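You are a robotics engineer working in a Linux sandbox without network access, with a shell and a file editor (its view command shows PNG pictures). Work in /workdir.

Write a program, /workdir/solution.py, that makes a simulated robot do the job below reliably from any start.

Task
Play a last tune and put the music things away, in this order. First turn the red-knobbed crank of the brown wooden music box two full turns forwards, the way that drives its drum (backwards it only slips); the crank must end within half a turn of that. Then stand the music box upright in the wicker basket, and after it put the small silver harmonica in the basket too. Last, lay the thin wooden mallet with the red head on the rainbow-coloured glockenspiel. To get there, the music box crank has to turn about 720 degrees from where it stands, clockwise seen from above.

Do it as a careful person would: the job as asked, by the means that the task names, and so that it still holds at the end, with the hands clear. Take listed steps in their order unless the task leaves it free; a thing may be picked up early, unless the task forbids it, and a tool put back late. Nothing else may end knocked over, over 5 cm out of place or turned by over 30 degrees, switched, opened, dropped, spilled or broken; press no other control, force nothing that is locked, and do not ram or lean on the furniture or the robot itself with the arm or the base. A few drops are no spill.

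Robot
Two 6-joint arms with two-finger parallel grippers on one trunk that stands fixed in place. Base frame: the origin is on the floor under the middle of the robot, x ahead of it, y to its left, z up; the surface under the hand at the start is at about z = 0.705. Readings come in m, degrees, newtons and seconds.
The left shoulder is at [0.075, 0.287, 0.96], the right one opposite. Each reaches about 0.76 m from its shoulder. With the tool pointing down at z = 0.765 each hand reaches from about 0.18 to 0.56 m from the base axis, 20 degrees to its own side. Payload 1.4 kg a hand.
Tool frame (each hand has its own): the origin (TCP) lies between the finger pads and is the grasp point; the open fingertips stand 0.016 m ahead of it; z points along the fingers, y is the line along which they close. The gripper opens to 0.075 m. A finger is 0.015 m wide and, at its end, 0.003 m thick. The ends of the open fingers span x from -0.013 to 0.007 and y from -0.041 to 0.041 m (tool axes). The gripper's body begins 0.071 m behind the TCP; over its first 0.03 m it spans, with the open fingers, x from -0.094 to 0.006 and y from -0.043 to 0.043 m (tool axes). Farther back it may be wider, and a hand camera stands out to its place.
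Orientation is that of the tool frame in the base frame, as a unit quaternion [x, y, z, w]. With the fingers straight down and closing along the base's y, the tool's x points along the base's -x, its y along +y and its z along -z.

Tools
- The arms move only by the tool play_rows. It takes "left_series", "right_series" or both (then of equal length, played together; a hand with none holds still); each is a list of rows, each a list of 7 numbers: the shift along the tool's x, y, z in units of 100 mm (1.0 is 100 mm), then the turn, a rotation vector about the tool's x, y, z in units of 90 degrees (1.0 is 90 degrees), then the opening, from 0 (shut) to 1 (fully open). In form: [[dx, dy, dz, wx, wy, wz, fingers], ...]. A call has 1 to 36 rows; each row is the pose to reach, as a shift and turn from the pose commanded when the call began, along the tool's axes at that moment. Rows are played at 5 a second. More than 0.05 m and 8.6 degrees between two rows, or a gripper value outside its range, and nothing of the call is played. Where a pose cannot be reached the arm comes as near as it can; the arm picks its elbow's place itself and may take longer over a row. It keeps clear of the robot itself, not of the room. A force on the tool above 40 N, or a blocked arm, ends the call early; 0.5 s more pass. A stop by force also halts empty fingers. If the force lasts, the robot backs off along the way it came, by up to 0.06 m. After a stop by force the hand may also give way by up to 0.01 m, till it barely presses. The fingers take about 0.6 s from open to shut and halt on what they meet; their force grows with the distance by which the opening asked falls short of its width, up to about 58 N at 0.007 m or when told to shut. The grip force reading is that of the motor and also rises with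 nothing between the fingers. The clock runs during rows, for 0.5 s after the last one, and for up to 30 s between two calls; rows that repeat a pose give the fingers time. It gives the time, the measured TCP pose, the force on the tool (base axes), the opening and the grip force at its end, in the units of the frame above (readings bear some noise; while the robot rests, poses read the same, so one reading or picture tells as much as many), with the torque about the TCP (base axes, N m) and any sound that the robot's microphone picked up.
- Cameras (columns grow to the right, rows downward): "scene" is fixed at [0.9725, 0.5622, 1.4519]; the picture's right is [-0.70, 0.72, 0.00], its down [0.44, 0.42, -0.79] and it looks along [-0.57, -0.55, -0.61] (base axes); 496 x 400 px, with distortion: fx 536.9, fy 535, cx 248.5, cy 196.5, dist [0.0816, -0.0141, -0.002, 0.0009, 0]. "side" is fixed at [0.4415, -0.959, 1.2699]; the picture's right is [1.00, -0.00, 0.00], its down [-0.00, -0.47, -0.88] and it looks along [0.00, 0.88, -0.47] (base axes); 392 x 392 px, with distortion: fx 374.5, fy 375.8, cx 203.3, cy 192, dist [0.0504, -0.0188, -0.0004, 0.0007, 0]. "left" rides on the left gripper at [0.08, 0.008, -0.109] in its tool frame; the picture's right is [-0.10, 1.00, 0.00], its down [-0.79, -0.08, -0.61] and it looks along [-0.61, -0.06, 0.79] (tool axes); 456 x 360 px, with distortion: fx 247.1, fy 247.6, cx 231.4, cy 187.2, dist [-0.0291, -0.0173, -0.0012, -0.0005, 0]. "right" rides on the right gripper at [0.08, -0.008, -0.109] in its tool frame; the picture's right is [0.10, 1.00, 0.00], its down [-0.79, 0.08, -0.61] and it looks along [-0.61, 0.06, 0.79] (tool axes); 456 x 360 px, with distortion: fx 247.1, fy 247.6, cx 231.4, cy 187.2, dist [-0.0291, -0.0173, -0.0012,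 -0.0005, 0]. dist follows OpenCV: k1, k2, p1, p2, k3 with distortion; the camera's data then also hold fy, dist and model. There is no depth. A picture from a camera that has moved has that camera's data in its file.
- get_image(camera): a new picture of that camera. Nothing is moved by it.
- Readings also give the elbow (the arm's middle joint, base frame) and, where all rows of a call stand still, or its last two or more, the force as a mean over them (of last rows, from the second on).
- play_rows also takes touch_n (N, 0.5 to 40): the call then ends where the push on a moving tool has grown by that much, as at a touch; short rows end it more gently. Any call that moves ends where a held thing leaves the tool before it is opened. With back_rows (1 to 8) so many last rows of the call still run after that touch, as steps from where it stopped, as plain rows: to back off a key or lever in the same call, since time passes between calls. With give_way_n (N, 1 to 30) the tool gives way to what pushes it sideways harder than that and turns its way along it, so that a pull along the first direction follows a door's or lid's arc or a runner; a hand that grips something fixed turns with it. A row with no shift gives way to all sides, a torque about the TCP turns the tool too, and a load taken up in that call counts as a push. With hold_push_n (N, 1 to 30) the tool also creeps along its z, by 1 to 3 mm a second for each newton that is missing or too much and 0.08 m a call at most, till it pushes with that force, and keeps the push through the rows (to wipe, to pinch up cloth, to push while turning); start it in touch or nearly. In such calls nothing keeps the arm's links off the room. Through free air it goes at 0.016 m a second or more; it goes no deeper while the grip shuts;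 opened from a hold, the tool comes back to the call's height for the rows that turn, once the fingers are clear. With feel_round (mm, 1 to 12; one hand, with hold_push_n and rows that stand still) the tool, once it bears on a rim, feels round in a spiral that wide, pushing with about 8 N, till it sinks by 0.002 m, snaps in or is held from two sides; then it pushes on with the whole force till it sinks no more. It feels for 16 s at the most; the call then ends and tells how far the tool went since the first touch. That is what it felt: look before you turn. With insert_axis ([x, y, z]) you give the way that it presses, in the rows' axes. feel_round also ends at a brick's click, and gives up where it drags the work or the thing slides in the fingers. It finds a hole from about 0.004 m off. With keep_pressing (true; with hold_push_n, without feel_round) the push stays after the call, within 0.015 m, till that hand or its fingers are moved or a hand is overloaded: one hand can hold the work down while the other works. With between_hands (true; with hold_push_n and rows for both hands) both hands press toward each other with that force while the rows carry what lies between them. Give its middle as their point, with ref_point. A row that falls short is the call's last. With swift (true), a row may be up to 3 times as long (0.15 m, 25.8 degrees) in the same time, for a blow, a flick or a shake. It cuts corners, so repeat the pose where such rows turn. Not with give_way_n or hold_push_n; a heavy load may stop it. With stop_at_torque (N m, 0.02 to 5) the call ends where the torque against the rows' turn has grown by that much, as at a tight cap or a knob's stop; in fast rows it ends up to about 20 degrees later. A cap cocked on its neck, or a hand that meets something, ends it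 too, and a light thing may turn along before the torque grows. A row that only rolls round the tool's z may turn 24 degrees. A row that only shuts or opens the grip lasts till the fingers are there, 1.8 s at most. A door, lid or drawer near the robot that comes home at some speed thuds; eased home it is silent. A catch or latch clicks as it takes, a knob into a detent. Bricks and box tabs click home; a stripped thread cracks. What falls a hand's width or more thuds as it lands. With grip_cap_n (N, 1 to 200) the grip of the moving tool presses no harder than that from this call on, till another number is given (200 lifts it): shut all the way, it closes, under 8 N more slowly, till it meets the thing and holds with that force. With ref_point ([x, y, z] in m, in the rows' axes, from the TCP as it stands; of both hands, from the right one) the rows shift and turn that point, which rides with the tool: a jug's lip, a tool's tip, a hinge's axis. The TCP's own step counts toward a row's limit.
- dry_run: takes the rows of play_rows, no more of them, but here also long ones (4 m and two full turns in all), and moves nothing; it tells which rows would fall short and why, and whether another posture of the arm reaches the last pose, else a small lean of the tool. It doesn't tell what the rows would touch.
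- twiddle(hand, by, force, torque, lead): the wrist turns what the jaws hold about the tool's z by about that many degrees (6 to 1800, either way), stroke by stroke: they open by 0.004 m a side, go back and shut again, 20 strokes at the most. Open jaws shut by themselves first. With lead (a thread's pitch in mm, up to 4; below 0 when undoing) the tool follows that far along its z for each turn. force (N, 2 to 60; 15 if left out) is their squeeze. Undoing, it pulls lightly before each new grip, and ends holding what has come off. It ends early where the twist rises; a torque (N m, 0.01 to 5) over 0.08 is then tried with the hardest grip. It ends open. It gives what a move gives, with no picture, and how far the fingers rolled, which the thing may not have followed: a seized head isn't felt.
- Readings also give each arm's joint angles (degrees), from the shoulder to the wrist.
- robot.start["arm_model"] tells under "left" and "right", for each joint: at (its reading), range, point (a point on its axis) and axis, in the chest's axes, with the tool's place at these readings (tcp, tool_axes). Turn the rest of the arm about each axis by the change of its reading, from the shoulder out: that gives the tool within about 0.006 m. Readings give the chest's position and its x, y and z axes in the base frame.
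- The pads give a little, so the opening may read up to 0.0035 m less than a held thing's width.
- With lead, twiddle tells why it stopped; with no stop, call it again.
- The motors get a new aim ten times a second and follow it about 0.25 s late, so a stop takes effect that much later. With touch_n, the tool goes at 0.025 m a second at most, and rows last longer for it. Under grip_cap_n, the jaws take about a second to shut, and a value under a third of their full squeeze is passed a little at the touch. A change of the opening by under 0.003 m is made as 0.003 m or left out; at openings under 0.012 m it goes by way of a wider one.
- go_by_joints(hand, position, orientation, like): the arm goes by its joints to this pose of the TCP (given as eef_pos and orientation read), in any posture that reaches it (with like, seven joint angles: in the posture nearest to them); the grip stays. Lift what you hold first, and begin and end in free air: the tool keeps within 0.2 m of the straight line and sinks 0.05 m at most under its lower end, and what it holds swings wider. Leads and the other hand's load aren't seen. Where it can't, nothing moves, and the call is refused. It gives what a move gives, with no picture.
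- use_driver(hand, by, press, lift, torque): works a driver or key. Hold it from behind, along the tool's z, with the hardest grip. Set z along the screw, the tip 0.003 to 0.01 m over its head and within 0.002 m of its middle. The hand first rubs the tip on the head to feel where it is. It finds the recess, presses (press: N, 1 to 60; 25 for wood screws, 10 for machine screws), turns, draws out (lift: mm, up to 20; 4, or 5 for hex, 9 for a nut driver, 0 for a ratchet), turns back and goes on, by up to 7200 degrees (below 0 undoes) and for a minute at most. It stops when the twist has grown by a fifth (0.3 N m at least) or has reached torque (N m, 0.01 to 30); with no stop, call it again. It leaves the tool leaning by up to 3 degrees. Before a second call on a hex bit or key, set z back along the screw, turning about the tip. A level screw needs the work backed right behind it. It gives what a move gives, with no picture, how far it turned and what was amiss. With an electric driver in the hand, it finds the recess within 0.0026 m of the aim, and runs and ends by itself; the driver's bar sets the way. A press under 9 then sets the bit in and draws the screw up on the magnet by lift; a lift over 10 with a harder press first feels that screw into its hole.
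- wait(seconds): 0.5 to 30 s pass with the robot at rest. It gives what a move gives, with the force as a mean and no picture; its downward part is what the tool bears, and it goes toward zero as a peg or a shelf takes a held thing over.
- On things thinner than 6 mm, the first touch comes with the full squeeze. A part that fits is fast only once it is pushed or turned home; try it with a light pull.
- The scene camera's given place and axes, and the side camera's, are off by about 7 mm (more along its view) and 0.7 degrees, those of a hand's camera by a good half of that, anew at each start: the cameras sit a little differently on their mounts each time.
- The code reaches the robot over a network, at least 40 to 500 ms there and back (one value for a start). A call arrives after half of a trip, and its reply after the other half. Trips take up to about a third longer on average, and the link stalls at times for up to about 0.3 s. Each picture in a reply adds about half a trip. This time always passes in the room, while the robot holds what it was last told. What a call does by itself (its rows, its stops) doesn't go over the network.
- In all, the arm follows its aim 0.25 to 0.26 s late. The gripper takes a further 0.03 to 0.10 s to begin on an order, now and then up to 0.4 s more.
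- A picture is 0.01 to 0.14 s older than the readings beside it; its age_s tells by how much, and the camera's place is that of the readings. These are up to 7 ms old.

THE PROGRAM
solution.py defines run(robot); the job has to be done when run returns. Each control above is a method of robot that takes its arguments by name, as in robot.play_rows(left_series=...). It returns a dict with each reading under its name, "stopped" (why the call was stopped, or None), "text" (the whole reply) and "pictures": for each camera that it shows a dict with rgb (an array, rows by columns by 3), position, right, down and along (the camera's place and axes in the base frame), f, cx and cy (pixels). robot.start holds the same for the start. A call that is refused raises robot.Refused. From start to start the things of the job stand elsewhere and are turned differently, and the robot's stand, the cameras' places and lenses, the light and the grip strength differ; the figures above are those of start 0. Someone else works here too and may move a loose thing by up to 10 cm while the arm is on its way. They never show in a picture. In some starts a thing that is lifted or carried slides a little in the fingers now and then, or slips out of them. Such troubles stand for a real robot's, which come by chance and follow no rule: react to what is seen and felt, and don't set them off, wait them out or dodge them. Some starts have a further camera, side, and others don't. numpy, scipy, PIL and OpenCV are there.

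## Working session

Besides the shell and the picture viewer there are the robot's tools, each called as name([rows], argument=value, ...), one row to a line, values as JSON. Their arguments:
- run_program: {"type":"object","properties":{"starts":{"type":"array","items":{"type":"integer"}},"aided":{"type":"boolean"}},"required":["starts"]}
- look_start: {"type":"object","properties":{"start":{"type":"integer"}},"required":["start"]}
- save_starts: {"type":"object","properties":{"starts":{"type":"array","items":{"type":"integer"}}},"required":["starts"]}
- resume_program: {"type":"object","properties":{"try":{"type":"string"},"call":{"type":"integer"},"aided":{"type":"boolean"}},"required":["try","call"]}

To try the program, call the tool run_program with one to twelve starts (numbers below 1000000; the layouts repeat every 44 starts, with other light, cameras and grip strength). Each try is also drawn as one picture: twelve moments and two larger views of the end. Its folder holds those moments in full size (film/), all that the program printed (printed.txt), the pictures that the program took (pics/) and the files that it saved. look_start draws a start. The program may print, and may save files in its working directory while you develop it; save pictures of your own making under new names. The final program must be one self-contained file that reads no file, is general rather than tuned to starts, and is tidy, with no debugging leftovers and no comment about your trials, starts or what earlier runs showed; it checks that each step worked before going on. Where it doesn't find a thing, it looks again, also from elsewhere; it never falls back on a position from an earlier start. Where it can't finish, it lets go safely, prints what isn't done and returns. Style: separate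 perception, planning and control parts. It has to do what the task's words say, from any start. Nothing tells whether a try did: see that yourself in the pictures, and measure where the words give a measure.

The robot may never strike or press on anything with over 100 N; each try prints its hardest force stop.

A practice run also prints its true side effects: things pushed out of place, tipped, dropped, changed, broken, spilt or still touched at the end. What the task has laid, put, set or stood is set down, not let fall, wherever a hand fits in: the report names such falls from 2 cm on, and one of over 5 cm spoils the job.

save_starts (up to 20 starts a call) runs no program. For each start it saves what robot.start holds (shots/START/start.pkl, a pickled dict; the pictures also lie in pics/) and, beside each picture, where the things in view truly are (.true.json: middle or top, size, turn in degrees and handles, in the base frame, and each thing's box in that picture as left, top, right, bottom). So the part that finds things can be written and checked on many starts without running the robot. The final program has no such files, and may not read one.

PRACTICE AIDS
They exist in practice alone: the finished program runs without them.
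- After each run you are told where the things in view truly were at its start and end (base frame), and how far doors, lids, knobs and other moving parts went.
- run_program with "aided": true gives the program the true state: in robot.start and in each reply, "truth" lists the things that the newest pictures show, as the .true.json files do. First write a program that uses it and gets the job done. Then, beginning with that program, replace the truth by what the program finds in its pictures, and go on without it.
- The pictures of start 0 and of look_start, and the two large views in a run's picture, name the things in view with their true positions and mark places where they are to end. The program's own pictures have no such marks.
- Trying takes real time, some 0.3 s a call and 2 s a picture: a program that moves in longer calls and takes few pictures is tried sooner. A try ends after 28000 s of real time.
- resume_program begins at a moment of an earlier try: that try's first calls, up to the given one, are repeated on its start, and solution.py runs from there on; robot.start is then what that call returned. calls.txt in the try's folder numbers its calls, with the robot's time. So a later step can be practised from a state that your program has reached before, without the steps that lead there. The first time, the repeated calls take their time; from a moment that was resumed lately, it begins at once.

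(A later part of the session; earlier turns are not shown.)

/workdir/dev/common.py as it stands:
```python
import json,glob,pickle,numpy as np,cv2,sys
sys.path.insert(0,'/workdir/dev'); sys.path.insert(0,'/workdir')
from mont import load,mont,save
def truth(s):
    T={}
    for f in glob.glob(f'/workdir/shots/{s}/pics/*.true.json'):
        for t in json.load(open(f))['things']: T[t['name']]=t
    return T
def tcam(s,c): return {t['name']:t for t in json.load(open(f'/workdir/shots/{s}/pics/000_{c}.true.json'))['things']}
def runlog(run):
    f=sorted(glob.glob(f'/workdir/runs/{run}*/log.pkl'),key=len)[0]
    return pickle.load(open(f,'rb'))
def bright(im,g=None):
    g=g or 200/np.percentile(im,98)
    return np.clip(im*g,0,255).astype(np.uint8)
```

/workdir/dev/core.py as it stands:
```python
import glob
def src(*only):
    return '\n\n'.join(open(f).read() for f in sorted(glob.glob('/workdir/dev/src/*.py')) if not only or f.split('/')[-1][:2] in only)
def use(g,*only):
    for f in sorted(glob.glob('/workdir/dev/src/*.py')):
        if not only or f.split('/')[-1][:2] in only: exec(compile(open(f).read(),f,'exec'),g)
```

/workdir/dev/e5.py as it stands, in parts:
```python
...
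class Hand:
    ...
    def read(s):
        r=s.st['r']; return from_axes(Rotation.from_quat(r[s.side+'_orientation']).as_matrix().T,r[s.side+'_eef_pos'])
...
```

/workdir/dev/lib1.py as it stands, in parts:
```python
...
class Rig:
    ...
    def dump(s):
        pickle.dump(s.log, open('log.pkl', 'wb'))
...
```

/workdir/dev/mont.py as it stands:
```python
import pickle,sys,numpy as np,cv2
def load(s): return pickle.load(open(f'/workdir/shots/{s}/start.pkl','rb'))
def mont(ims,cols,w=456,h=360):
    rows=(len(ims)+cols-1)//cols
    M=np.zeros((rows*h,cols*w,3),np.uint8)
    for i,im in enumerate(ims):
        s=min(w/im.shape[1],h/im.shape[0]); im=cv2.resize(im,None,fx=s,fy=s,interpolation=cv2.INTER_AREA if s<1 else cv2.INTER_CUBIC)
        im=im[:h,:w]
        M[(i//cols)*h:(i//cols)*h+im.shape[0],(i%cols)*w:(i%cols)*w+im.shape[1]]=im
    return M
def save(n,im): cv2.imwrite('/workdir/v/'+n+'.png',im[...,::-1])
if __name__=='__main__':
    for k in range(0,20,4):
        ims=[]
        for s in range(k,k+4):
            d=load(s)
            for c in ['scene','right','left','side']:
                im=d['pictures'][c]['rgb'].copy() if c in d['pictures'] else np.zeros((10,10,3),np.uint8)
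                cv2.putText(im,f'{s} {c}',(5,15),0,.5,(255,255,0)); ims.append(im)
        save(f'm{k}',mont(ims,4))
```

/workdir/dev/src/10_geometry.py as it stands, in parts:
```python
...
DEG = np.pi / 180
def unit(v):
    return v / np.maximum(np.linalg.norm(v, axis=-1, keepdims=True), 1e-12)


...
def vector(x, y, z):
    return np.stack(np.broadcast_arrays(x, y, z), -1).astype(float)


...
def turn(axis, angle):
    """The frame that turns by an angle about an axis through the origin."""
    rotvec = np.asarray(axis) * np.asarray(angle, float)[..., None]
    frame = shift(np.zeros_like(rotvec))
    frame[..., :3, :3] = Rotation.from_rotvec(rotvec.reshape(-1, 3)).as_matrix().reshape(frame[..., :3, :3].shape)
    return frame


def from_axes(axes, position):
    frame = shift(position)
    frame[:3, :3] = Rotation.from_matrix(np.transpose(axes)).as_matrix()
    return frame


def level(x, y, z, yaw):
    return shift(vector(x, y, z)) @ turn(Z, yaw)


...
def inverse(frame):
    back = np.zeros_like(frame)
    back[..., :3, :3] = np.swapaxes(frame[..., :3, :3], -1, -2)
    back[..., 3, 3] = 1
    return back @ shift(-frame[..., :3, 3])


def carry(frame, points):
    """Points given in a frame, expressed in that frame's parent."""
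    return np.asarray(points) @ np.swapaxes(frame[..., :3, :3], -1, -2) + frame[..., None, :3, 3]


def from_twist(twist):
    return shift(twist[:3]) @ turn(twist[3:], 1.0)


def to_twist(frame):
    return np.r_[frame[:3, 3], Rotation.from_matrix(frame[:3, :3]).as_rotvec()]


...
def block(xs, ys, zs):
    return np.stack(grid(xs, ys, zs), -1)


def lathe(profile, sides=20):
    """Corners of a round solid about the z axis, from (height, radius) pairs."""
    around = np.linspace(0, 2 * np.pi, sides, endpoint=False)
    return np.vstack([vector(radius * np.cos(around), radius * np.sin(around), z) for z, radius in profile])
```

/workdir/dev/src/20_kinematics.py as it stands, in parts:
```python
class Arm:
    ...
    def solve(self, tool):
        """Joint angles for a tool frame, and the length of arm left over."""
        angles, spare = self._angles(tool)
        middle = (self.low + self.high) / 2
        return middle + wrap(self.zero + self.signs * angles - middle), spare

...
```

View /workdir/v/a.png

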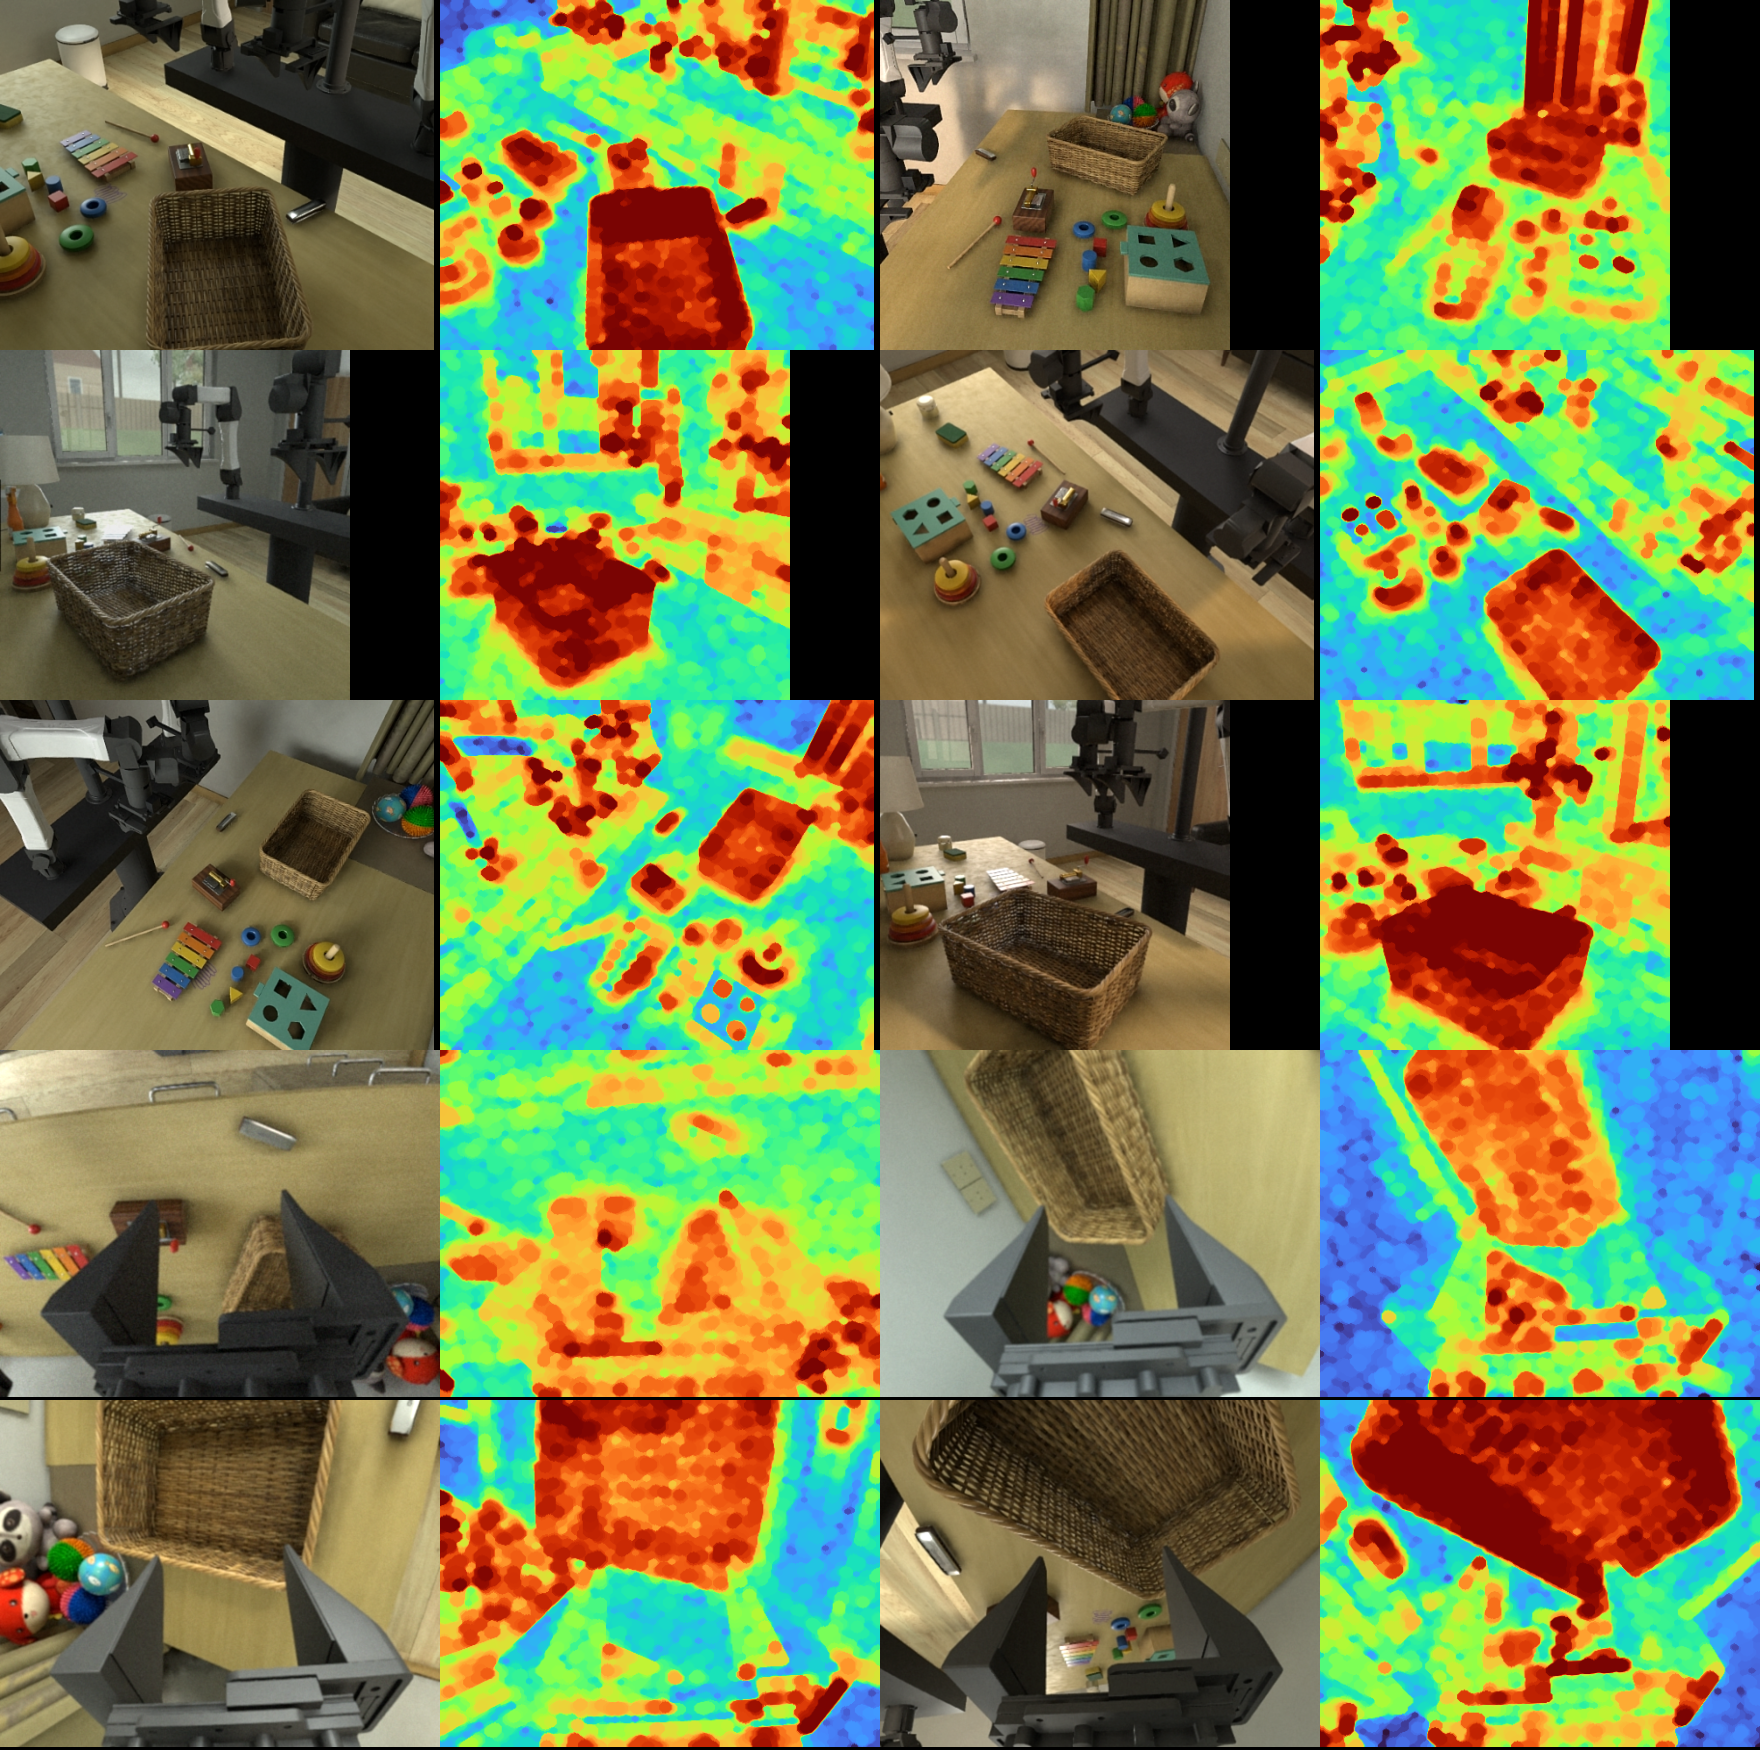

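```bash
cd /workdir/dev; cat > pm.py <<'EOF'
# parametrised models, for tuning
def G(P): return lambda k,v: v+P.get(k,0)
def rounded(hx,hy,r,z):
    a=np.linspace(0,np.pi/2,5);c=np.vstack([vector(sx*(hx-r+r*np.cos(a)),sy*(hy-r+r*np.sin(a)),z) for sx in(-1,1) for sy in(-1,1)])
    return c
def m_box(P={},crank=0.):
    g=G(P);kr=g('kr',.032);knob=lathe([(g('k0',.096),g('r0',.0048)),(.103,g('r1',.0072)),(.113,g('r2',.0077)),(.118,g('r3',.0073)),(g('k4',.1235),g('r4',.004))])+[g('px',.029)+kr*np.cos(crank),g('py',.011)+kr*np.sin(crank),0]
    drum=lathe([(g('dx0',-.036),g('dr',.009)),(.02,g('dr',.009))])[:,::-1]+[0,.011,.064]
    return [('wood',block((-g('wx',.07),g('wx',.07)),(-g('wy',.045),g('wy',.045)),(g('w0',0.),g('wz',.049)))),
      ('steel',block((g('px0',-.037),g('px1',.0395)),(-g('pw',.028),g('pw',.028)),(.05,g('pz',.054)))),('brass',drum),
      ('brass',block((.02,g('gx1',.0375)),(g('gy0',-.003),g('gy1',.025)),(.054,.078))),('red',knob)]
def m_basket(P={}):
    g=G(P);return [('wicker',np.vstack([rounded(g('bx',.16),g('by',.105),g('br',.03),.003),rounded(g('tx',.18),g('ty',.125),g('tr',.04),.121),rounded(g('tx',.18)-.007,g('ty',.125)-.007,g('tr',.04)-.007,g('tz',.13))]))]
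def m_harm(P={}):
    g=G(P);return [('steel',np.vstack([block((-g('x',.051),g('x',.051)),(-g('y',.014),g('y',.014)),(.003,.017)),block((-g('x',.051),g('x',.051)),(-g('y',.014)+.003,g('y',.014)-.003),(0,.021))]))]
def m_mallet(P={}):
    g=G(P);a=np.linspace(0,np.pi,11);r=g('R',.012);lean=turn(Y,-np.arctan2(.008,.188))
    stick=lathe([(g('x0',-.188),g('r0',.004)),(-.011,g('r1',.004))],12)[:,::-1]
    return [('stick',carry(lean,stick)+[.088,0,.012]),('red',lathe(zip(r*np.cos(a),r*np.sin(a)))+[.088,0,.012])]
def m_glock(P={}):
    g=G(P);return [(c,block(g('x',0)+(i-2.5)*g('p',.0352)+np.array([-1,1])*g('w',.0145),np.array([-1,1])*(g('l',.0625)-i*g('d',.004)),(.02,.0225))) for i,c in enumerate(('red','orange','yellow','green','blue','purple'))]
def m_fing(P={},w=.075):
    g=G(P);out=[]
    for s in(-1,1):
        def sec(z,x0,x1,y0,t): return np.array([(x0,s*(w/2+y0),z),(x1,s*w/2,z),(x1,s*(w/2+t),z)])
        a=sec(.016,g('ax0',-.009),g('ax1',.003),g('ay',0),g('at',.0025));b=sec(-.008,g('bx0',-.03),.003,g('by',0.),g('bt',.0065));c=np.vstack([sec(-.047,-.065,.003,g('cy',0.),g('ct',.023)),sec(g('dz',-.06),-.075,.003,g('cy',0.),g('dt',.023))])
        out+=[('hand',np.vstack([a,b])),('hand',np.vstack([b,c]))]
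    return out
MODELS={'music box':m_box,'wicker basket':m_basket,'harmonica':m_harm,'glockenspiel mallet':m_mallet,'toy glockenspiel':m_glock}
EOF
cat > src/40_vision.py <<'EOF'
class View:
    """An undistorted picture, with each pixel's colour ratios, brightness and roughness."""

    def __init__(self, picture):
        self.focus = np.array([picture["f"], picture.get("fy", picture["f"])])
        self.centre = np.array([picture["cx"], picture["cy"]])
        self.given = from_axes([picture["right"], picture["down"], picture["along"]], picture["position"])
        lens = np.vstack([np.c_[np.diag(self.focus), self.centre], Z])
        height, width = picture["rgb"].shape[:2]
        columns, rows = cv2.initUndistortRectifyMap(lens, np.array(picture.get("dist", np.zeros(5))), None, lens,
                                                    (width, height), cv2.CV_32FC1)
        self.rgb = cv2.remap(picture["rgb"].astype(np.float32), columns, rows, cv2.INTER_CUBIC,
                             borderMode=cv2.BORDER_REPLICATE).clip(0, 255)
        self.free = ((columns > 1) & (rows > 1) & (columns < width - 2) & (rows < height - 2)).astype(np.float32)
        smooth = cv2.GaussianBlur(self.rgb, (0, 0), 0.7)
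        red, green, blue = cv2.split(np.log(smooth + 5))
        grey = np.log(smooth.mean(2) + 10)
        rough = cv2.magnitude(cv2.Sobel(grey, cv2.CV_32F, 1, 0), cv2.Sobel(grey, cv2.CV_32F, 0, 1)) / 8
        for operation, size in ((cv2.MORPH_CLOSE, 7), (cv2.MORPH_OPEN, 11)):
            rough = cv2.morphologyEx(rough, operation, cv2.getStructuringElement(cv2.MORPH_ELLIPSE, (size, size)))
        self.features = cv2.merge([red - green, blue - green, 0.3 * green, 0.3 * np.log(rough + 0.02)])

    def project(self, frame, points):
        """Pixels of points in a frame that is given in the camera's axes; far outside if behind the camera."""
        seen = carry(frame, points)
        return seen[..., :2] / np.maximum(seen[..., 2:], 0.005) * self.focus + self.centre

    def hull(self, frame, corners):
        """The corners on the outline of a convex solid, in order, and their pixels."""
        pixels = self.project(frame, corners)
        order = cv2.convexHull(pixels.astype(np.float32), returnPoints=False)[:, 0]
        return corners[order], pixels[order]

    def hide(self, frame, solids, margin):
        cover = np.zeros_like(self.free)
        for corners in solids:
            cv2.fillConvexPoly(cover, np.round(self.hull(frame, corners)[1]).astype(np.int32), 1)
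        self.free = self.free * (1 - cv2.dilate(cover, np.ones((2 * margin + 1,) * 2)))


def sample(image, pixels, border=cv2.BORDER_REPLICATE):
    flat = np.atleast_3d(pixels.T).T.astype(np.float32)
    values = cv2.remap(image, flat[..., 0], flat[..., 1], cv2.INTER_LINEAR, borderMode=border)
    return values.reshape(pixels.shape[:-1] + image.shape[2:])


def outline(view, parts, frame, ground):
    """Points on the visible edges of a model, their outward normals in the picture and the change of
    features to expect across them. Later parts cover earlier ones."""
    hulls = [view.hull(frame, corners) for _, corners in parts]
    sides = [np.roll(pixels, -1, 0) - pixels for _, pixels in hulls]
    normals = [unit(side[:, ::-1] * [1, -1]) for side in sides]
    points, across, owner = [], [], []
    for i, (corners, _) in enumerate(hulls):
        lengths = np.linalg.norm(sides[i], axis=1).clip(1e-6, 900)
        ends = np.cumsum(lengths)
        along = np.arange(1.5, ends[-1], 3)
        side = np.searchsorted(ends, along)
        back = ((ends[side] - along) / lengths[side])[:, None]
        points.append(corners[side] * back + np.roll(corners, -1, 0)[side] * (1 - back))
        across.append(normals[i][side])
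        owner.append(np.full(len(side), i + 1))
    points, across, owner = np.vstack(points), np.vstack(across), np.concatenate(owner)
    if not len(points):
        return points, across, np.zeros((0, 4)), 0.0
    pixels = view.project(frame, points)

    def part_at(places):
        found = np.zeros(len(places), int)
        for i, ((_, corners), normal) in enumerate(zip(hulls, normals)):
            found[(places @ normal.T <= (corners * normal).sum(1)).all(1)] = i + 1
        return found

    colours = np.array([COLOURS[colour] for colour in [ground] + [colour for colour, _ in parts]])
    outside = part_at(pixels + 2 * across)
    change = colours[outside] - colours[owner]
    edge = (part_at(pixels - across) <= owner) & (outside < owner) & change.any(1)
    shown = edge & (sample(view.free, pixels, cv2.BORDER_CONSTANT) > 0.99)
    return points[shown], across[shown], unit(change[shown]), shown.sum() / max(edge.sum(), 1)


def seek_edges(view, pixels, across, change, reach):
    """How far along its normal each expected edge lies, and how strong it is."""
    steps = np.arange(-reach - 3, reach + 3.1, 0.5)
    lines = pixels[:, None] + steps[:, None] * across[:, None]
    aside = across[:, None, ::-1] * [1, -1]
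    features, rgb = (sum(sample(image, lines + k * aside) for k in (-1, 0, 1)) / 3
                     for image in (view.features, view.rgb))
    rise = 2 * ndimage.gaussian_filter1d((features * change[:, None]).sum(-1), 2, axis=1, order=1)
    rise *= sample(view.free, lines, cv2.BORDER_CONSTANT)
    rows = np.arange(len(pixels))
    best = (rise * np.exp(-0.5 * (steps / (reach + 1)) ** 2))[:, 6:-6].argmax(1) + 6
    step = rgb[rows, best + 5] - rgb[rows, best - 5]
    sharp = ndimage.gaussian_filter1d((rgb * step[:, None]).sum(-1), 1.5, axis=1, order=1)
    near = best[:, None] + np.arange(-4, 5)
    weights = sharp[rows[:, None], near]
    weights = np.clip(weights - 0.5 * weights.max(1, keepdims=True), 1e-9, None)
    return (weights * steps[near]).sum(1) / weights.sum(1), rise[rows, best]


@dataclass
class Fit:
    """A model laid over a picture."""
    frame: np.ndarray
    information: np.ndarray
    pull: np.ndarray
    quality: float
    share: float
    count: int


def fit_outline(view, parts, frame, doubt, reach, ground="table", contrast=0.03, slack=1.0):
    """Move a model, from a frame with the given covariance, until its edges lie on the picture's."""
    start, prior = frame, np.linalg.inv(doubt)
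    for reach in [r for r in (24, 16, 11, 7, 5, 3) if r <= reach] + [3, 3]:
        points, across, change, share = outline(view, parts, frame, ground)
        if len(points) < 12:
            return None
        pixels = view.project(frame, points)
        offset, strength = seek_edges(view, pixels, across, change, reach)
        wanted = (pixels * across).sum(1) + offset
        for _ in range(4):
            seen = carry(frame, points)
            miss = wanted - (view.project(frame, points) * across).sum(1)
            slope = across * view.focus / seen[:, 2:]
            slope = np.c_[slope, -(slope * seen[:, :2]).sum(1) / seen[:, 2]] @ frame[:3, :3]
            slope = np.c_[slope, np.cross(points, slope)]
            spread = max(reach / 4, slack)
            weight = np.clip(strength / contrast / 1.6, 0, 1) ** 2 / (1 + (miss / spread) ** 2) ** 2
            weight *= min(1, 60 / len(points)) / spread ** 2
            information, pull = slope.T @ (slope * weight[:, None]), slope.T @ (weight * miss)
            step = np.linalg.solve(information + prior, pull - prior @ to_twist(inverse(start) @ frame))
            frame = frame @ from_twist(step)
    quality = np.mean((np.abs(miss) < 1.2 * slack) & (strength > contrast))
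    return Fit(frame, information, pull - information @ step, quality, share, len(points))
EOF
cat > t1.py <<'EOF'
from common import *
import core; core.use(globals(),'00','10','20','40'); exec(open('pm.py').read())
np.set_printoptions(precision=2,suppress=True,linewidth=200)
COLOURS=dict(table=(0,0,0,0),wood=(.35,.2,-.25,0),steel=(-.13,.45,0,0),brass=(.15,-.6,0,0),red=(1.2,.4,-.2,0),hand=(-.13,.5,-.35,0),wicker=(.12,0,-.05,.35),stick=(.1,.08,.05,0),orange=(.6,-.3,0,0),yellow=(.05,-.7,.05,0),green=(-.8,-.3,0,0),blue=(-.7,1,-.1,0),purple=(.1,1.1,-.15,0))
def toolof(st,h): return from_axes(Rotation.from_quat(st[h+'_orientation']).as_matrix().T,st[h+'_eef_pos'])
def over(v,parts,F,k=2,ground='table'):
    im=cv2.resize(bright(v.rgb),None,fx=k,fy=k,interpolation=cv2.INTER_CUBIC)
    for a in v.project(F,outline(v,parts,F,ground)[0]): cv2.circle(im,tuple(np.round(((a+.5)*k-.5)*16).astype(int)),12,(0,255,255),-1,cv2.LINE_AA,4)
    return im
def tune(model,items,keys,doubt,P=None,its=4,sd=.003,**kw):
    """items: [view, start frame, fitted frame, model kwargs]"""
    P=dict(P or {})
    for it in range(its):
        H=np.eye(len(keys))/sd**2;g=-H@np.array([P.get(k,0) for k in keys]);Q=[]
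        for item in items:
            v,F0,F,mk=item[:4];D=doubt if len(item)<5 else item[4];parts=model(P,**mk);f=fit_outline(v,parts,F,np.diag([.02]*3+[.05]*3)**2,3,**kw)
            if f is None: continue
            F=item[2]=f.frame;Q.append(f.quality)
            if f.quality<.4: continue
            pts,n,ch,_=outline(v,parts,F,'table');u=v.project(F,pts);off,st=seek_edges(v,u,n,ch,3)
            V=np.vstack([c for _,c in parts]);seg=[]
            for _,c in parts:
                k=v.hull(F,c)[0];i=[int(np.argmin(np.abs(V-x).sum(1))) for x in k];seg+=list(zip(i,np.roll(i,-1)))
            a,b=np.array(seg).T;d=V[b]-V[a];t=np.clip(((pts[:,None]-V[a])*d).sum(-1)/((d*d).sum(-1)+1e-12),0,1);e=np.linalg.norm(V[a]+t[...,None]*d-pts[:,None],axis=-1).argmin(1);t=t[np.arange(len(e)),e][:,None]
            res=lambda F,V:((v.project(F,V[a[e]]*(1-t)+V[b[e]]*t)-u)*n).sum(1)
            r0=res(F,V);J=np.array([(res(F@from_twist(x*1e-5),V)-r0)/1e-5 for x in np.eye(6)]+[(res(F,np.vstack([c for _,c in model({**P,k:P.get(k,0)+1e-5},**mk)]))-r0)/1e-5 for k in keys]).T
            sl=kw.get('slack',1);w=np.clip(st/kw.get('contrast',.03)/1.6,0,1)**2/(1+(off/sl)**2)**2*min(1,60/len(pts))/sl**2
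            A=J.T@(J*w[:,None]);B=J.T@(w*off);W=np.linalg.inv(D);A[:6,:6]+=W;B[:6]-=W@to_twist(inverse(F0)@F)
            S=A[6:,:6]@np.linalg.inv(A[:6,:6]);H+=A[6:,6:]-S@A[:6,6:];g+=B[6:]-S@B[:6]
        for k,x in zip(keys,np.linalg.solve(H,g)): P[k]=P.get(k,0)+x
        print('q',np.percentile(Q,[10,50,90]),{k:round(float(P[k])*1000,1) for k in keys},flush=True)
    return P
def adj(F):
    R,p=F[:3,:3],F[:3,3];A=np.zeros((6,6));A[:3,:3]=A[3:,3:]=R;A[:3,3:]=np.cross(p,R.T).T;return A
def camdoubt(F,sd):
    A=adj(inverse(F));return A@np.diag(sd)**2@A.T
if __name__=='__main__':
    items=[]
    for s in range(60):
        d=load(s)
        for h in('left','right'):
            v=View(d['pictures'][h]);F=inverse(v.given)@toolof(d,h);v.free[272:]=0;w=d[h+'_gripper_width'];D=camdoubt(F,[.0025,.0025,.004,.005,.005,.005])
            f=fit_outline(v,m_fing(w=w),F,D,16);items.append([v,F,f.frame,dict(w=w),D])
    P=tune(m_fing,items,['ax0','ax1','ay','at','bx0','by','bt','cy','ct','dz','dt'],None,its=7)
    E=[]
    for v,F,F1,mk,D in items:
        f=fit_outline(v,m_fing(P,**mk),F,D,16);E.append([*to_twist(F@inverse(f.frame))*[1e3,1e3,1e3,57,57,57],*to_twist(inverse(F)@f.frame)[:3]*1e3,f.quality])
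    E=np.array(E);print(E.mean(0),E.std(0),np.sort(E[:,-1])[:10],sep='\n')
    save('a',mont([over(v,m_fing(P,**mk),F1)[260:620] for v,F,F1,mk,D in items[:8]],2,912,360))
EOF
rm -f ../v/a.png; time python t1.py
```

```text
q [0.7  0.77 0.83] {'ax0': 0.7, 'ax1': 1.1, 'ay': 0.1, 'at': 0.3, 'bx0': 1.3, 'by': 0.4, 'bt': 1.2, 'cy': 2.3, 'ct': 0.9, 'dz': -0.3, 'dt': 1.0}
q [0.79 0.87 0.92] {'ax0': 0.8, 'ax1': 1.3, 'ay': 0.1, 'at': 0.4, 'bx0': 1.0, 'by': 0.6, 'bt': 1.4, 'cy': 3.9, 'ct': 1.2, 'dz': -0.3, 'dt': 1.3}
q [0.8  0.87 0.92] {'ax0': 0.8, 'ax1': 1.3, 'ay': 0.1, 'at': 0.4, 'bx0': 0.9, 'by': 0.7, 'bt': 1.5, 'cy': 4.3, 'ct': 1.2, 'dz': -0.1, 'dt': 1.3}
q [0.8  0.88 0.92] {'ax0': 0.8, 'ax1': 1.3, 'ay': 0.1, 'at': 0.4, 'bx0': 0.9, 'by': 0.7, 'bt': 1.5, 'cy': 4.4, 'ct': 1.2, 'dz': 0.1, 'dt': 1.3}
q [0.8  0.87 0.92] {'ax0': 0.8, 'ax1': 1.3, 'ay': 0.1, 'at': 0.4, 'bx0': 0.9, 'by': 0.7, 'bt': 1.5, 'cy': 4.4, 'ct': 1.2, 'dz': 0.3, 'dt': 1.3}
q [0.81 0.87 0.93] {'ax0': 0.7, 'ax1': 1.2, 'ay': 0.1, 'at': 0.4, 'bx0': 1.0, 'by': 0.7, 'bt': 1.5, 'cy': 4.5, 'ct': 1.2, 'dz': 0.6, 'dt': 1.3}
q [0.8  0.87 0.93] {'ax0': 0.7, 'ax1': 1.2, 'ay': 0.1, 'at': 0.4, 'bx0': 1.1, 'by': 0.7, 'bt': 1.5, 'cy': 4.5, 'ct': 1.2, 'dz': 0.9, 'dt': 1.3}
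[ 0.37  1.3   0.98 -0.05  0.06  0.06  1.75 -0.49  0.09  0.86]
[2.36 2.32 4.63 0.1  0.11 0.2  3.48 2.44 3.95 0.09]
[0.19 0.41 0.73 0.75 0.75 0.76 0.77 0.77 0.79 0.79]
real	0m30.097s
user	0m29.283s
sys	0m1.026s
```

View /workdir/v/a.png

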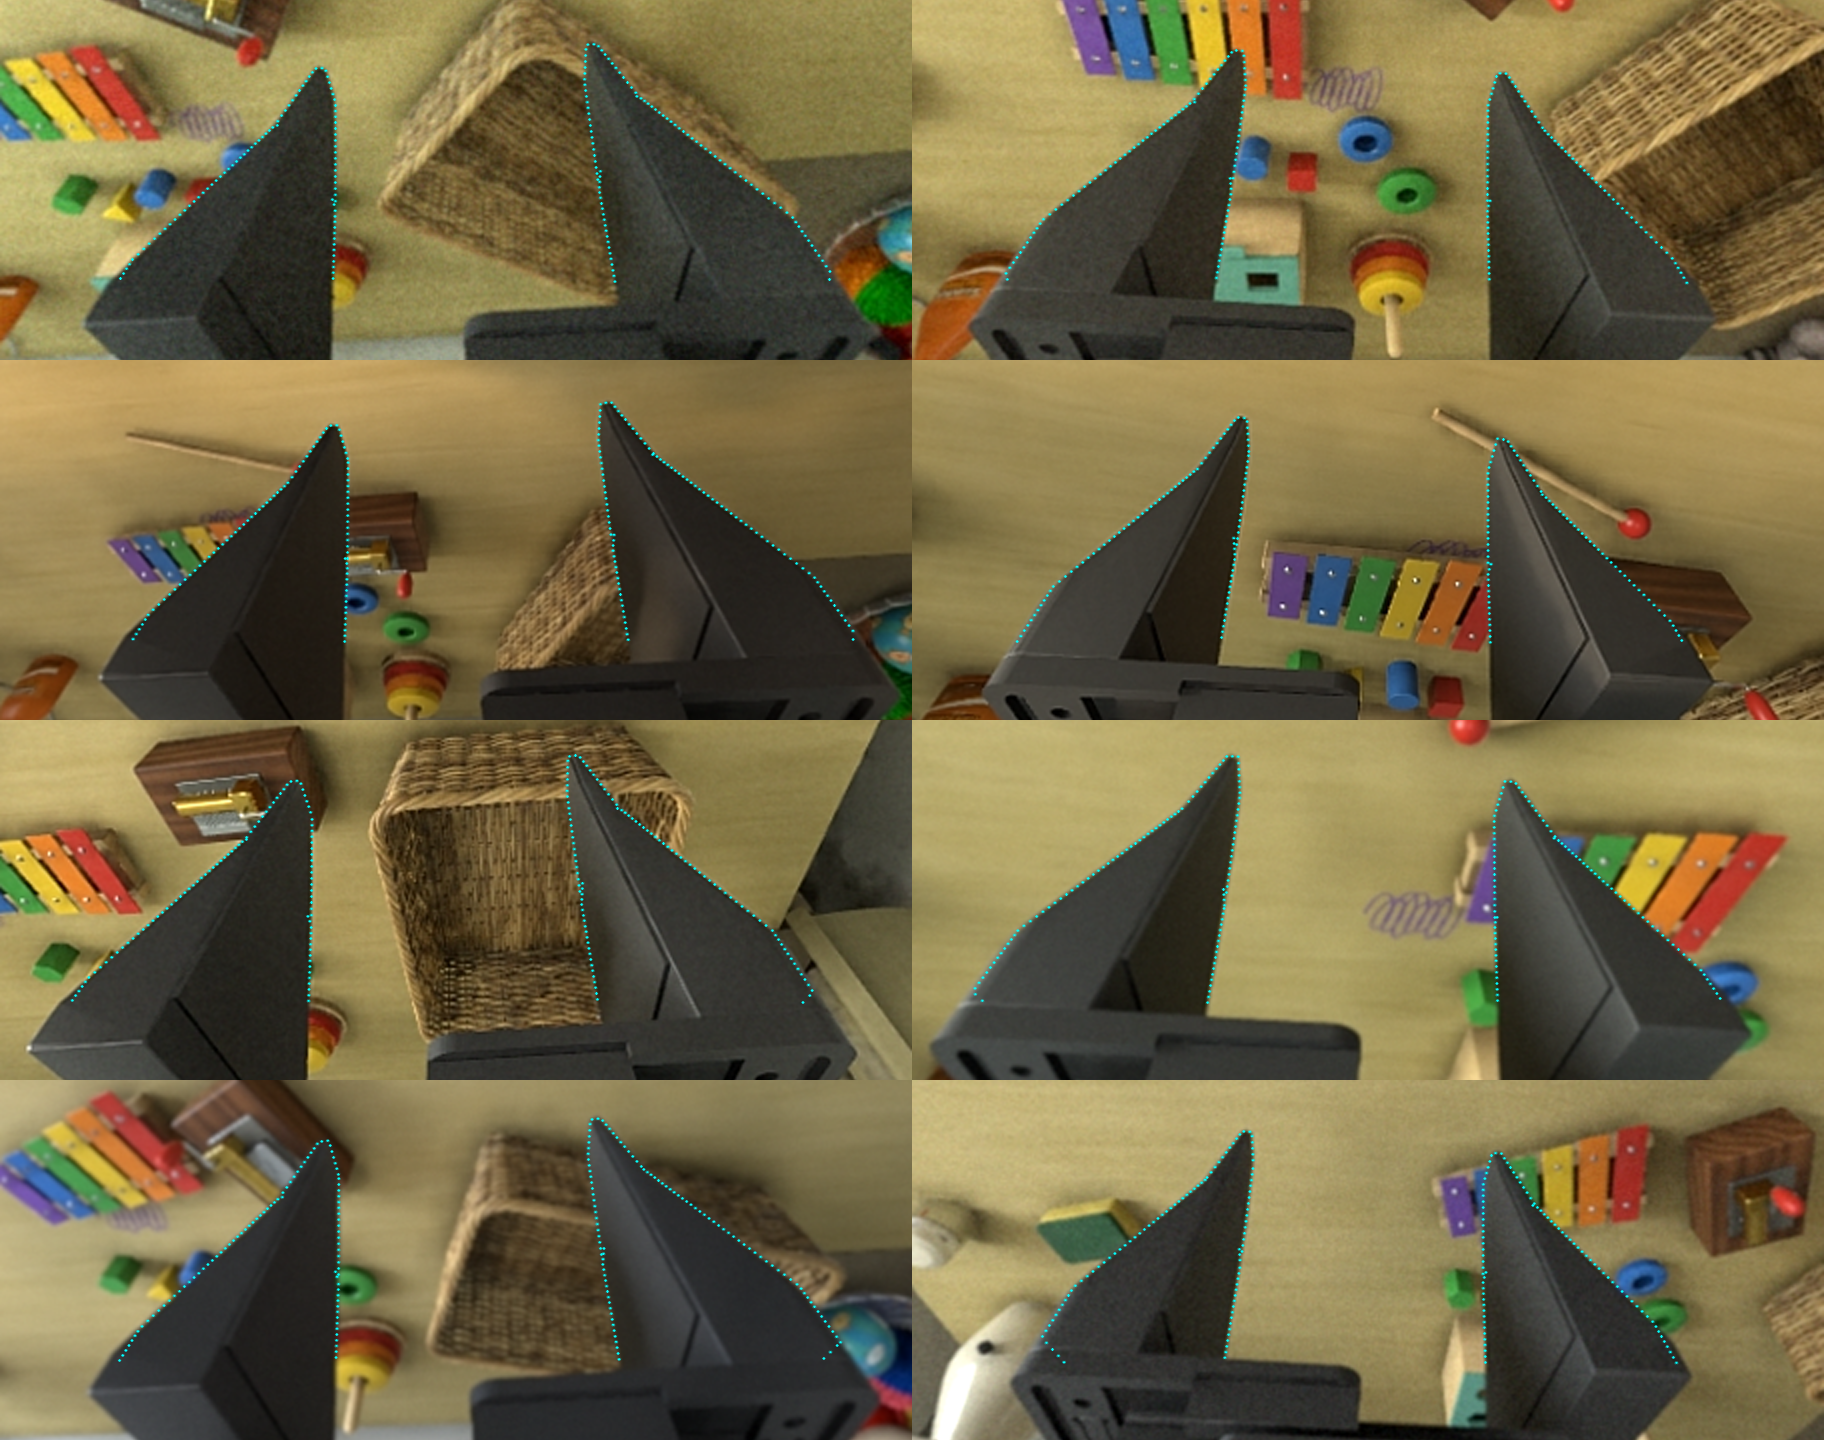

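```bash
cd /workdir/dev; python - <<'EOF'
s=open('pm.py').read()
i=s.index('def m_fing');j=s.index('MODELS')
s=s[:i]+'''def m_fing(P={},w=.075):
    g=G(P);out=[];fx=g('fx',.005)
    for s in(-1,1):
        def sec(z,x0,x1,y0,t): return np.array([(x0,s*(w/2+y0),z),(x1,s*w/2,z),(x1,s*(w/2+t),z)])
        a=sec(g('az',.016),g('ax0',-.007),g('ax1',.006),0,g('at',.003));b=sec(-.008,-.029,fx,g('by',.0007),g('bt',.008));c=np.vstack([sec(-.047,-.065,fx,g('cy',.0045),g('ct',.024)),sec(-.06,-.075,fx,g('cy',.0045),g('dt',.024))])
        out+=[('hand',np.vstack([a,b])),('hand',np.vstack([b,c]))]
    return out
'''+s[j:]
open('pm.py','w').write(s)
s=open('t1.py').read().replace("['ax0','ax1','ay','at','bx0','by','bt','cy','ct','dz','dt'],None,its=7","['ax0','ax1','az','fx','at','by','bt','cy','ct','dt'],None,its=4")
open('t1.py','w').write(s)
EOF
python t1.py | tail -4
cat > t2.py <<'EOF'
exec(open('t1.py').read().split("if __name__")[0])
def pictures(runs=('009','005'),starts=range(0,60)):
    for s in starts:
        d=load(s)
        for c,p in d['pictures'].items(): yield (s,c),c,p,d,truth(s)
    for r in runs:
        for f in sorted(glob.glob(f'/workdir/runs/{r}_*/log.pkl')):
            L=pickle.load(open(f,'rb'));s=int(f.split('start')[1].split('/')[0]);T=truth(s)
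            for i,d in enumerate(L):
                for t in d.get('truth',[]): T={**T,t['name']:t}
                if 'pic' in d and (r!='005' or i%3==0): yield (r,s,i),d['cam'],d['pic'],d['state'],T
def mask(v,c,st):
    if c in('left','right'):
        F=inverse(v.given)@toolof(st,c);w=st[c+'_gripper_width'];v.free0=v.free.copy();v.free[272:]=0
        f=fit_outline(v,m_fing(w=w),F,camdoubt(F,[.0025,.0025,.004,.005,.005,.005]),16);v.free=v.free0
        v.hide(f.frame if f.quality>.5 else F,[p for _,p in m_fing(w=w)]+[block((-.094,.006),(-.05,.05),(-.058,-.101))],3)
def tframe(t): return level(*t['centre'][:2],.705,t['yaw']*DEG)
KW={'wicker basket':dict(slack=2.),'glockenspiel mallet':dict(contrast=.012)}
if __name__=='__main__':
    out=[]
    for key,c,p,st,T in pictures(starts=range(0,44)):
        v=View(p);mask(v,c,st)
        for n,m in MODELS.items():
            parts=m();O=tframe(T[n]);F=inverse(v.given)@O
            if outline(v,parts,F,'table')[3]<.5: continue
            hand=c in('left','right');D=camdoubt(F,[.01,.01,.008,.04,.04,.04] if hand else [.005,.005,.008,.01,.01,.01]);best=None
            for dx,dy in [(0,0)]+([(a,b) for a in(-.05,0,.05) for b in(-.05,0,.05) if a or b] if hand else []):
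                f=fit_outline(v,parts,turn(vector(dx,dy,0),1.)@F,D,11,**KW.get(n,{}))
                if f and f.share>.45 and(best is None or f.quality>best.quality): best=f
                if best and best.quality>.7: break
            if best: out.append((key,n,F,best.frame,best.quality,D))
    pickle.dump(out,open('fits.pkl','wb'))
    for n in MODELS:
        for cs in(('scene',),('side',),('left','right'),None):
            q=[o[4] for o in out if o[1]==n and ((len(o[0])==3) if cs is None else o[0][1] in cs)];print(n,cs,len(q),np.percentile(q,[5,25,50,75]) if q else '')
EOF
time python t2.py
```

```text
q [0.8  0.87 0.93] {'ax0': 0.5, 'ax1': -0.4, 'az': 0.5, 'fx': -0.1, 'at': -0.1, 'by': 0.2, 'bt': -0.6, 'cy': 0.1, 'ct': -0.4, 'dt': -0.2}
[ 0.34  0.04  0.92 -0.01  0.06  0.06  0.63 -0.45 -0.69  0.87]
[2.43 2.31 4.78 0.1  0.11 0.19 3.5  2.56 4.1  0.05]
[0.74 0.74 0.75 0.75 0.77 0.78 0.79 0.79 0.79 0.79]
music box ('scene',) 44 [0.62 0.73 0.82 0.88]
music box ('side',) 44 [0.46 0.68 0.79 0.84]
music box ('left', 'right') 56 [0.7  0.83 0.87 0.91]
music box None 69 [0.54 0.73 0.8  0.88]
wicker basket ('scene',) 44 [0.56 0.67 0.78 0.86]
wicker basket ('side',) 44 [0.3  0.5  0.57 0.63]
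wicker basket ('left', 'right') 26 [0.4  0.58 0.68 0.77]
wicker basket None 36 [0.6  0.68 0.72 0.83]
harmonica ('scene',) 44 [0.29 0.38 0.41 0.47]
harmonica ('side',) 44 [0.29 0.35 0.39 0.48]
harmonica ('left', 'right') 67 [0.41 0.46 0.51 0.65]
harmonica None 48 [0.18 0.44 0.49 0.67]
glockenspiel mallet ('scene',) 44 [0.45 0.52 0.62 0.9 ]
glockenspiel mallet ('side',) 44 [0.4  0.57 0.82 0.95]
glockenspiel mallet ('left', 'right') 60 [0.48 0.77 0.9  0.97]
glockenspiel mallet None 43 [0.34 0.61 0.84 0.96]
toy glockenspiel ('scene',) 44 [0.44 0.78 0.83 0.85]
toy glockenspiel ('side',) 44 [0.14 0.7  0.83 0.89]
toy glockenspiel ('left', 'right') 62 [0.69 0.77 0.8  0.85]
toy glockenspiel None 55 [0.47 0.73 0.84 0.89]
real	1m22.636s
user	1m22.622s
sys	0m0.827s
```

```bash
cd /workdir/dev; cat > t3.py <<'EOF'
exec(open('t2.py').read().split("if __name__")[0])
def crop(v,parts,F,size=230,ground='table'):
    u=v.project(F,np.vstack([c for _,c in parts]));lo,hi=np.clip(u.min(0),0,500),np.clip(u.max(0),0,[500,360]);c=(lo+hi)/2;k=size/((hi-lo).max()*1.15+12)
    M=np.float32([[k,0,size/2-k*c[0]],[0,k,size/2-k*c[1]]]);im=bright(cv2.warpAffine(v.rgb,M,(size,size),flags=cv2.INTER_CUBIC))
    for a in v.project(F,outline(v,parts,F,ground)[0]): cv2.circle(im,tuple(np.round((k*(a-c)+size/2)*16).astype(int)),14,(0,255,255),-1,cv2.LINE_AA,4)
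    return im
if __name__=='__main__':
    fits=pickle.load(open('fits.pkl','rb'));rng=np.random.default_rng(0);want={}
    for n,k in(('harmonica',24),('glockenspiel mallet',16),('wicker basket',8)):
        c=[o for o in fits if o[1]==n and o[4]<.62]
        for i in rng.choice(len(c),k,replace=False): want.setdefault(c[i][0],[]).append(c[i])
    ims=[]
    for key,c,p,st,T in pictures(starts=range(44)):
        for o in want.get(key,[]):
            v=View(p);mask(v,c,st);im=crop(v,MODELS[o[1]](),o[3]);cv2.putText(im,'%s %.2f'%(c,o[4]),(2,12),0,.45,(255,255,255));ims.append((o[1],im))
    save('a',mont([i for _,i in sorted(ims,key=lambda x:x[0])],8,230,230))
EOF
rm -f ../v/a.png; python t3.py
```

```text
Traceback (most recent call last):
  File "/workdir/dev/t3.py", line 1, in <module>
    exec(open('t2.py').read().split("if __name__")[0])
    ~~~~^^^^^^^^^^^^^^^^^^^^^^^^^^^^^^^^^^^^^^^^^^^^^^
  File "<string>", line 1
    exec(open('t1.py').read().split("
                                    ^
SyntaxError: unterminated string literal (detected at line 1)
```

View /workdir/v/a.png

```text
The path /workdir/v/a.png does not exist. Please provide a valid path.
```

```bash
cd /workdir/dev; sed -i "1s/.*/exec(open('t1.py').read().rsplit('if __'+'name__',1)[0])/" t2.py; sed -i "1s/.*/exec(open('t2.py').read().rsplit('if __'+'name__',1)[0])/" t3.py; python t3.py
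```

```text
(no output)
```

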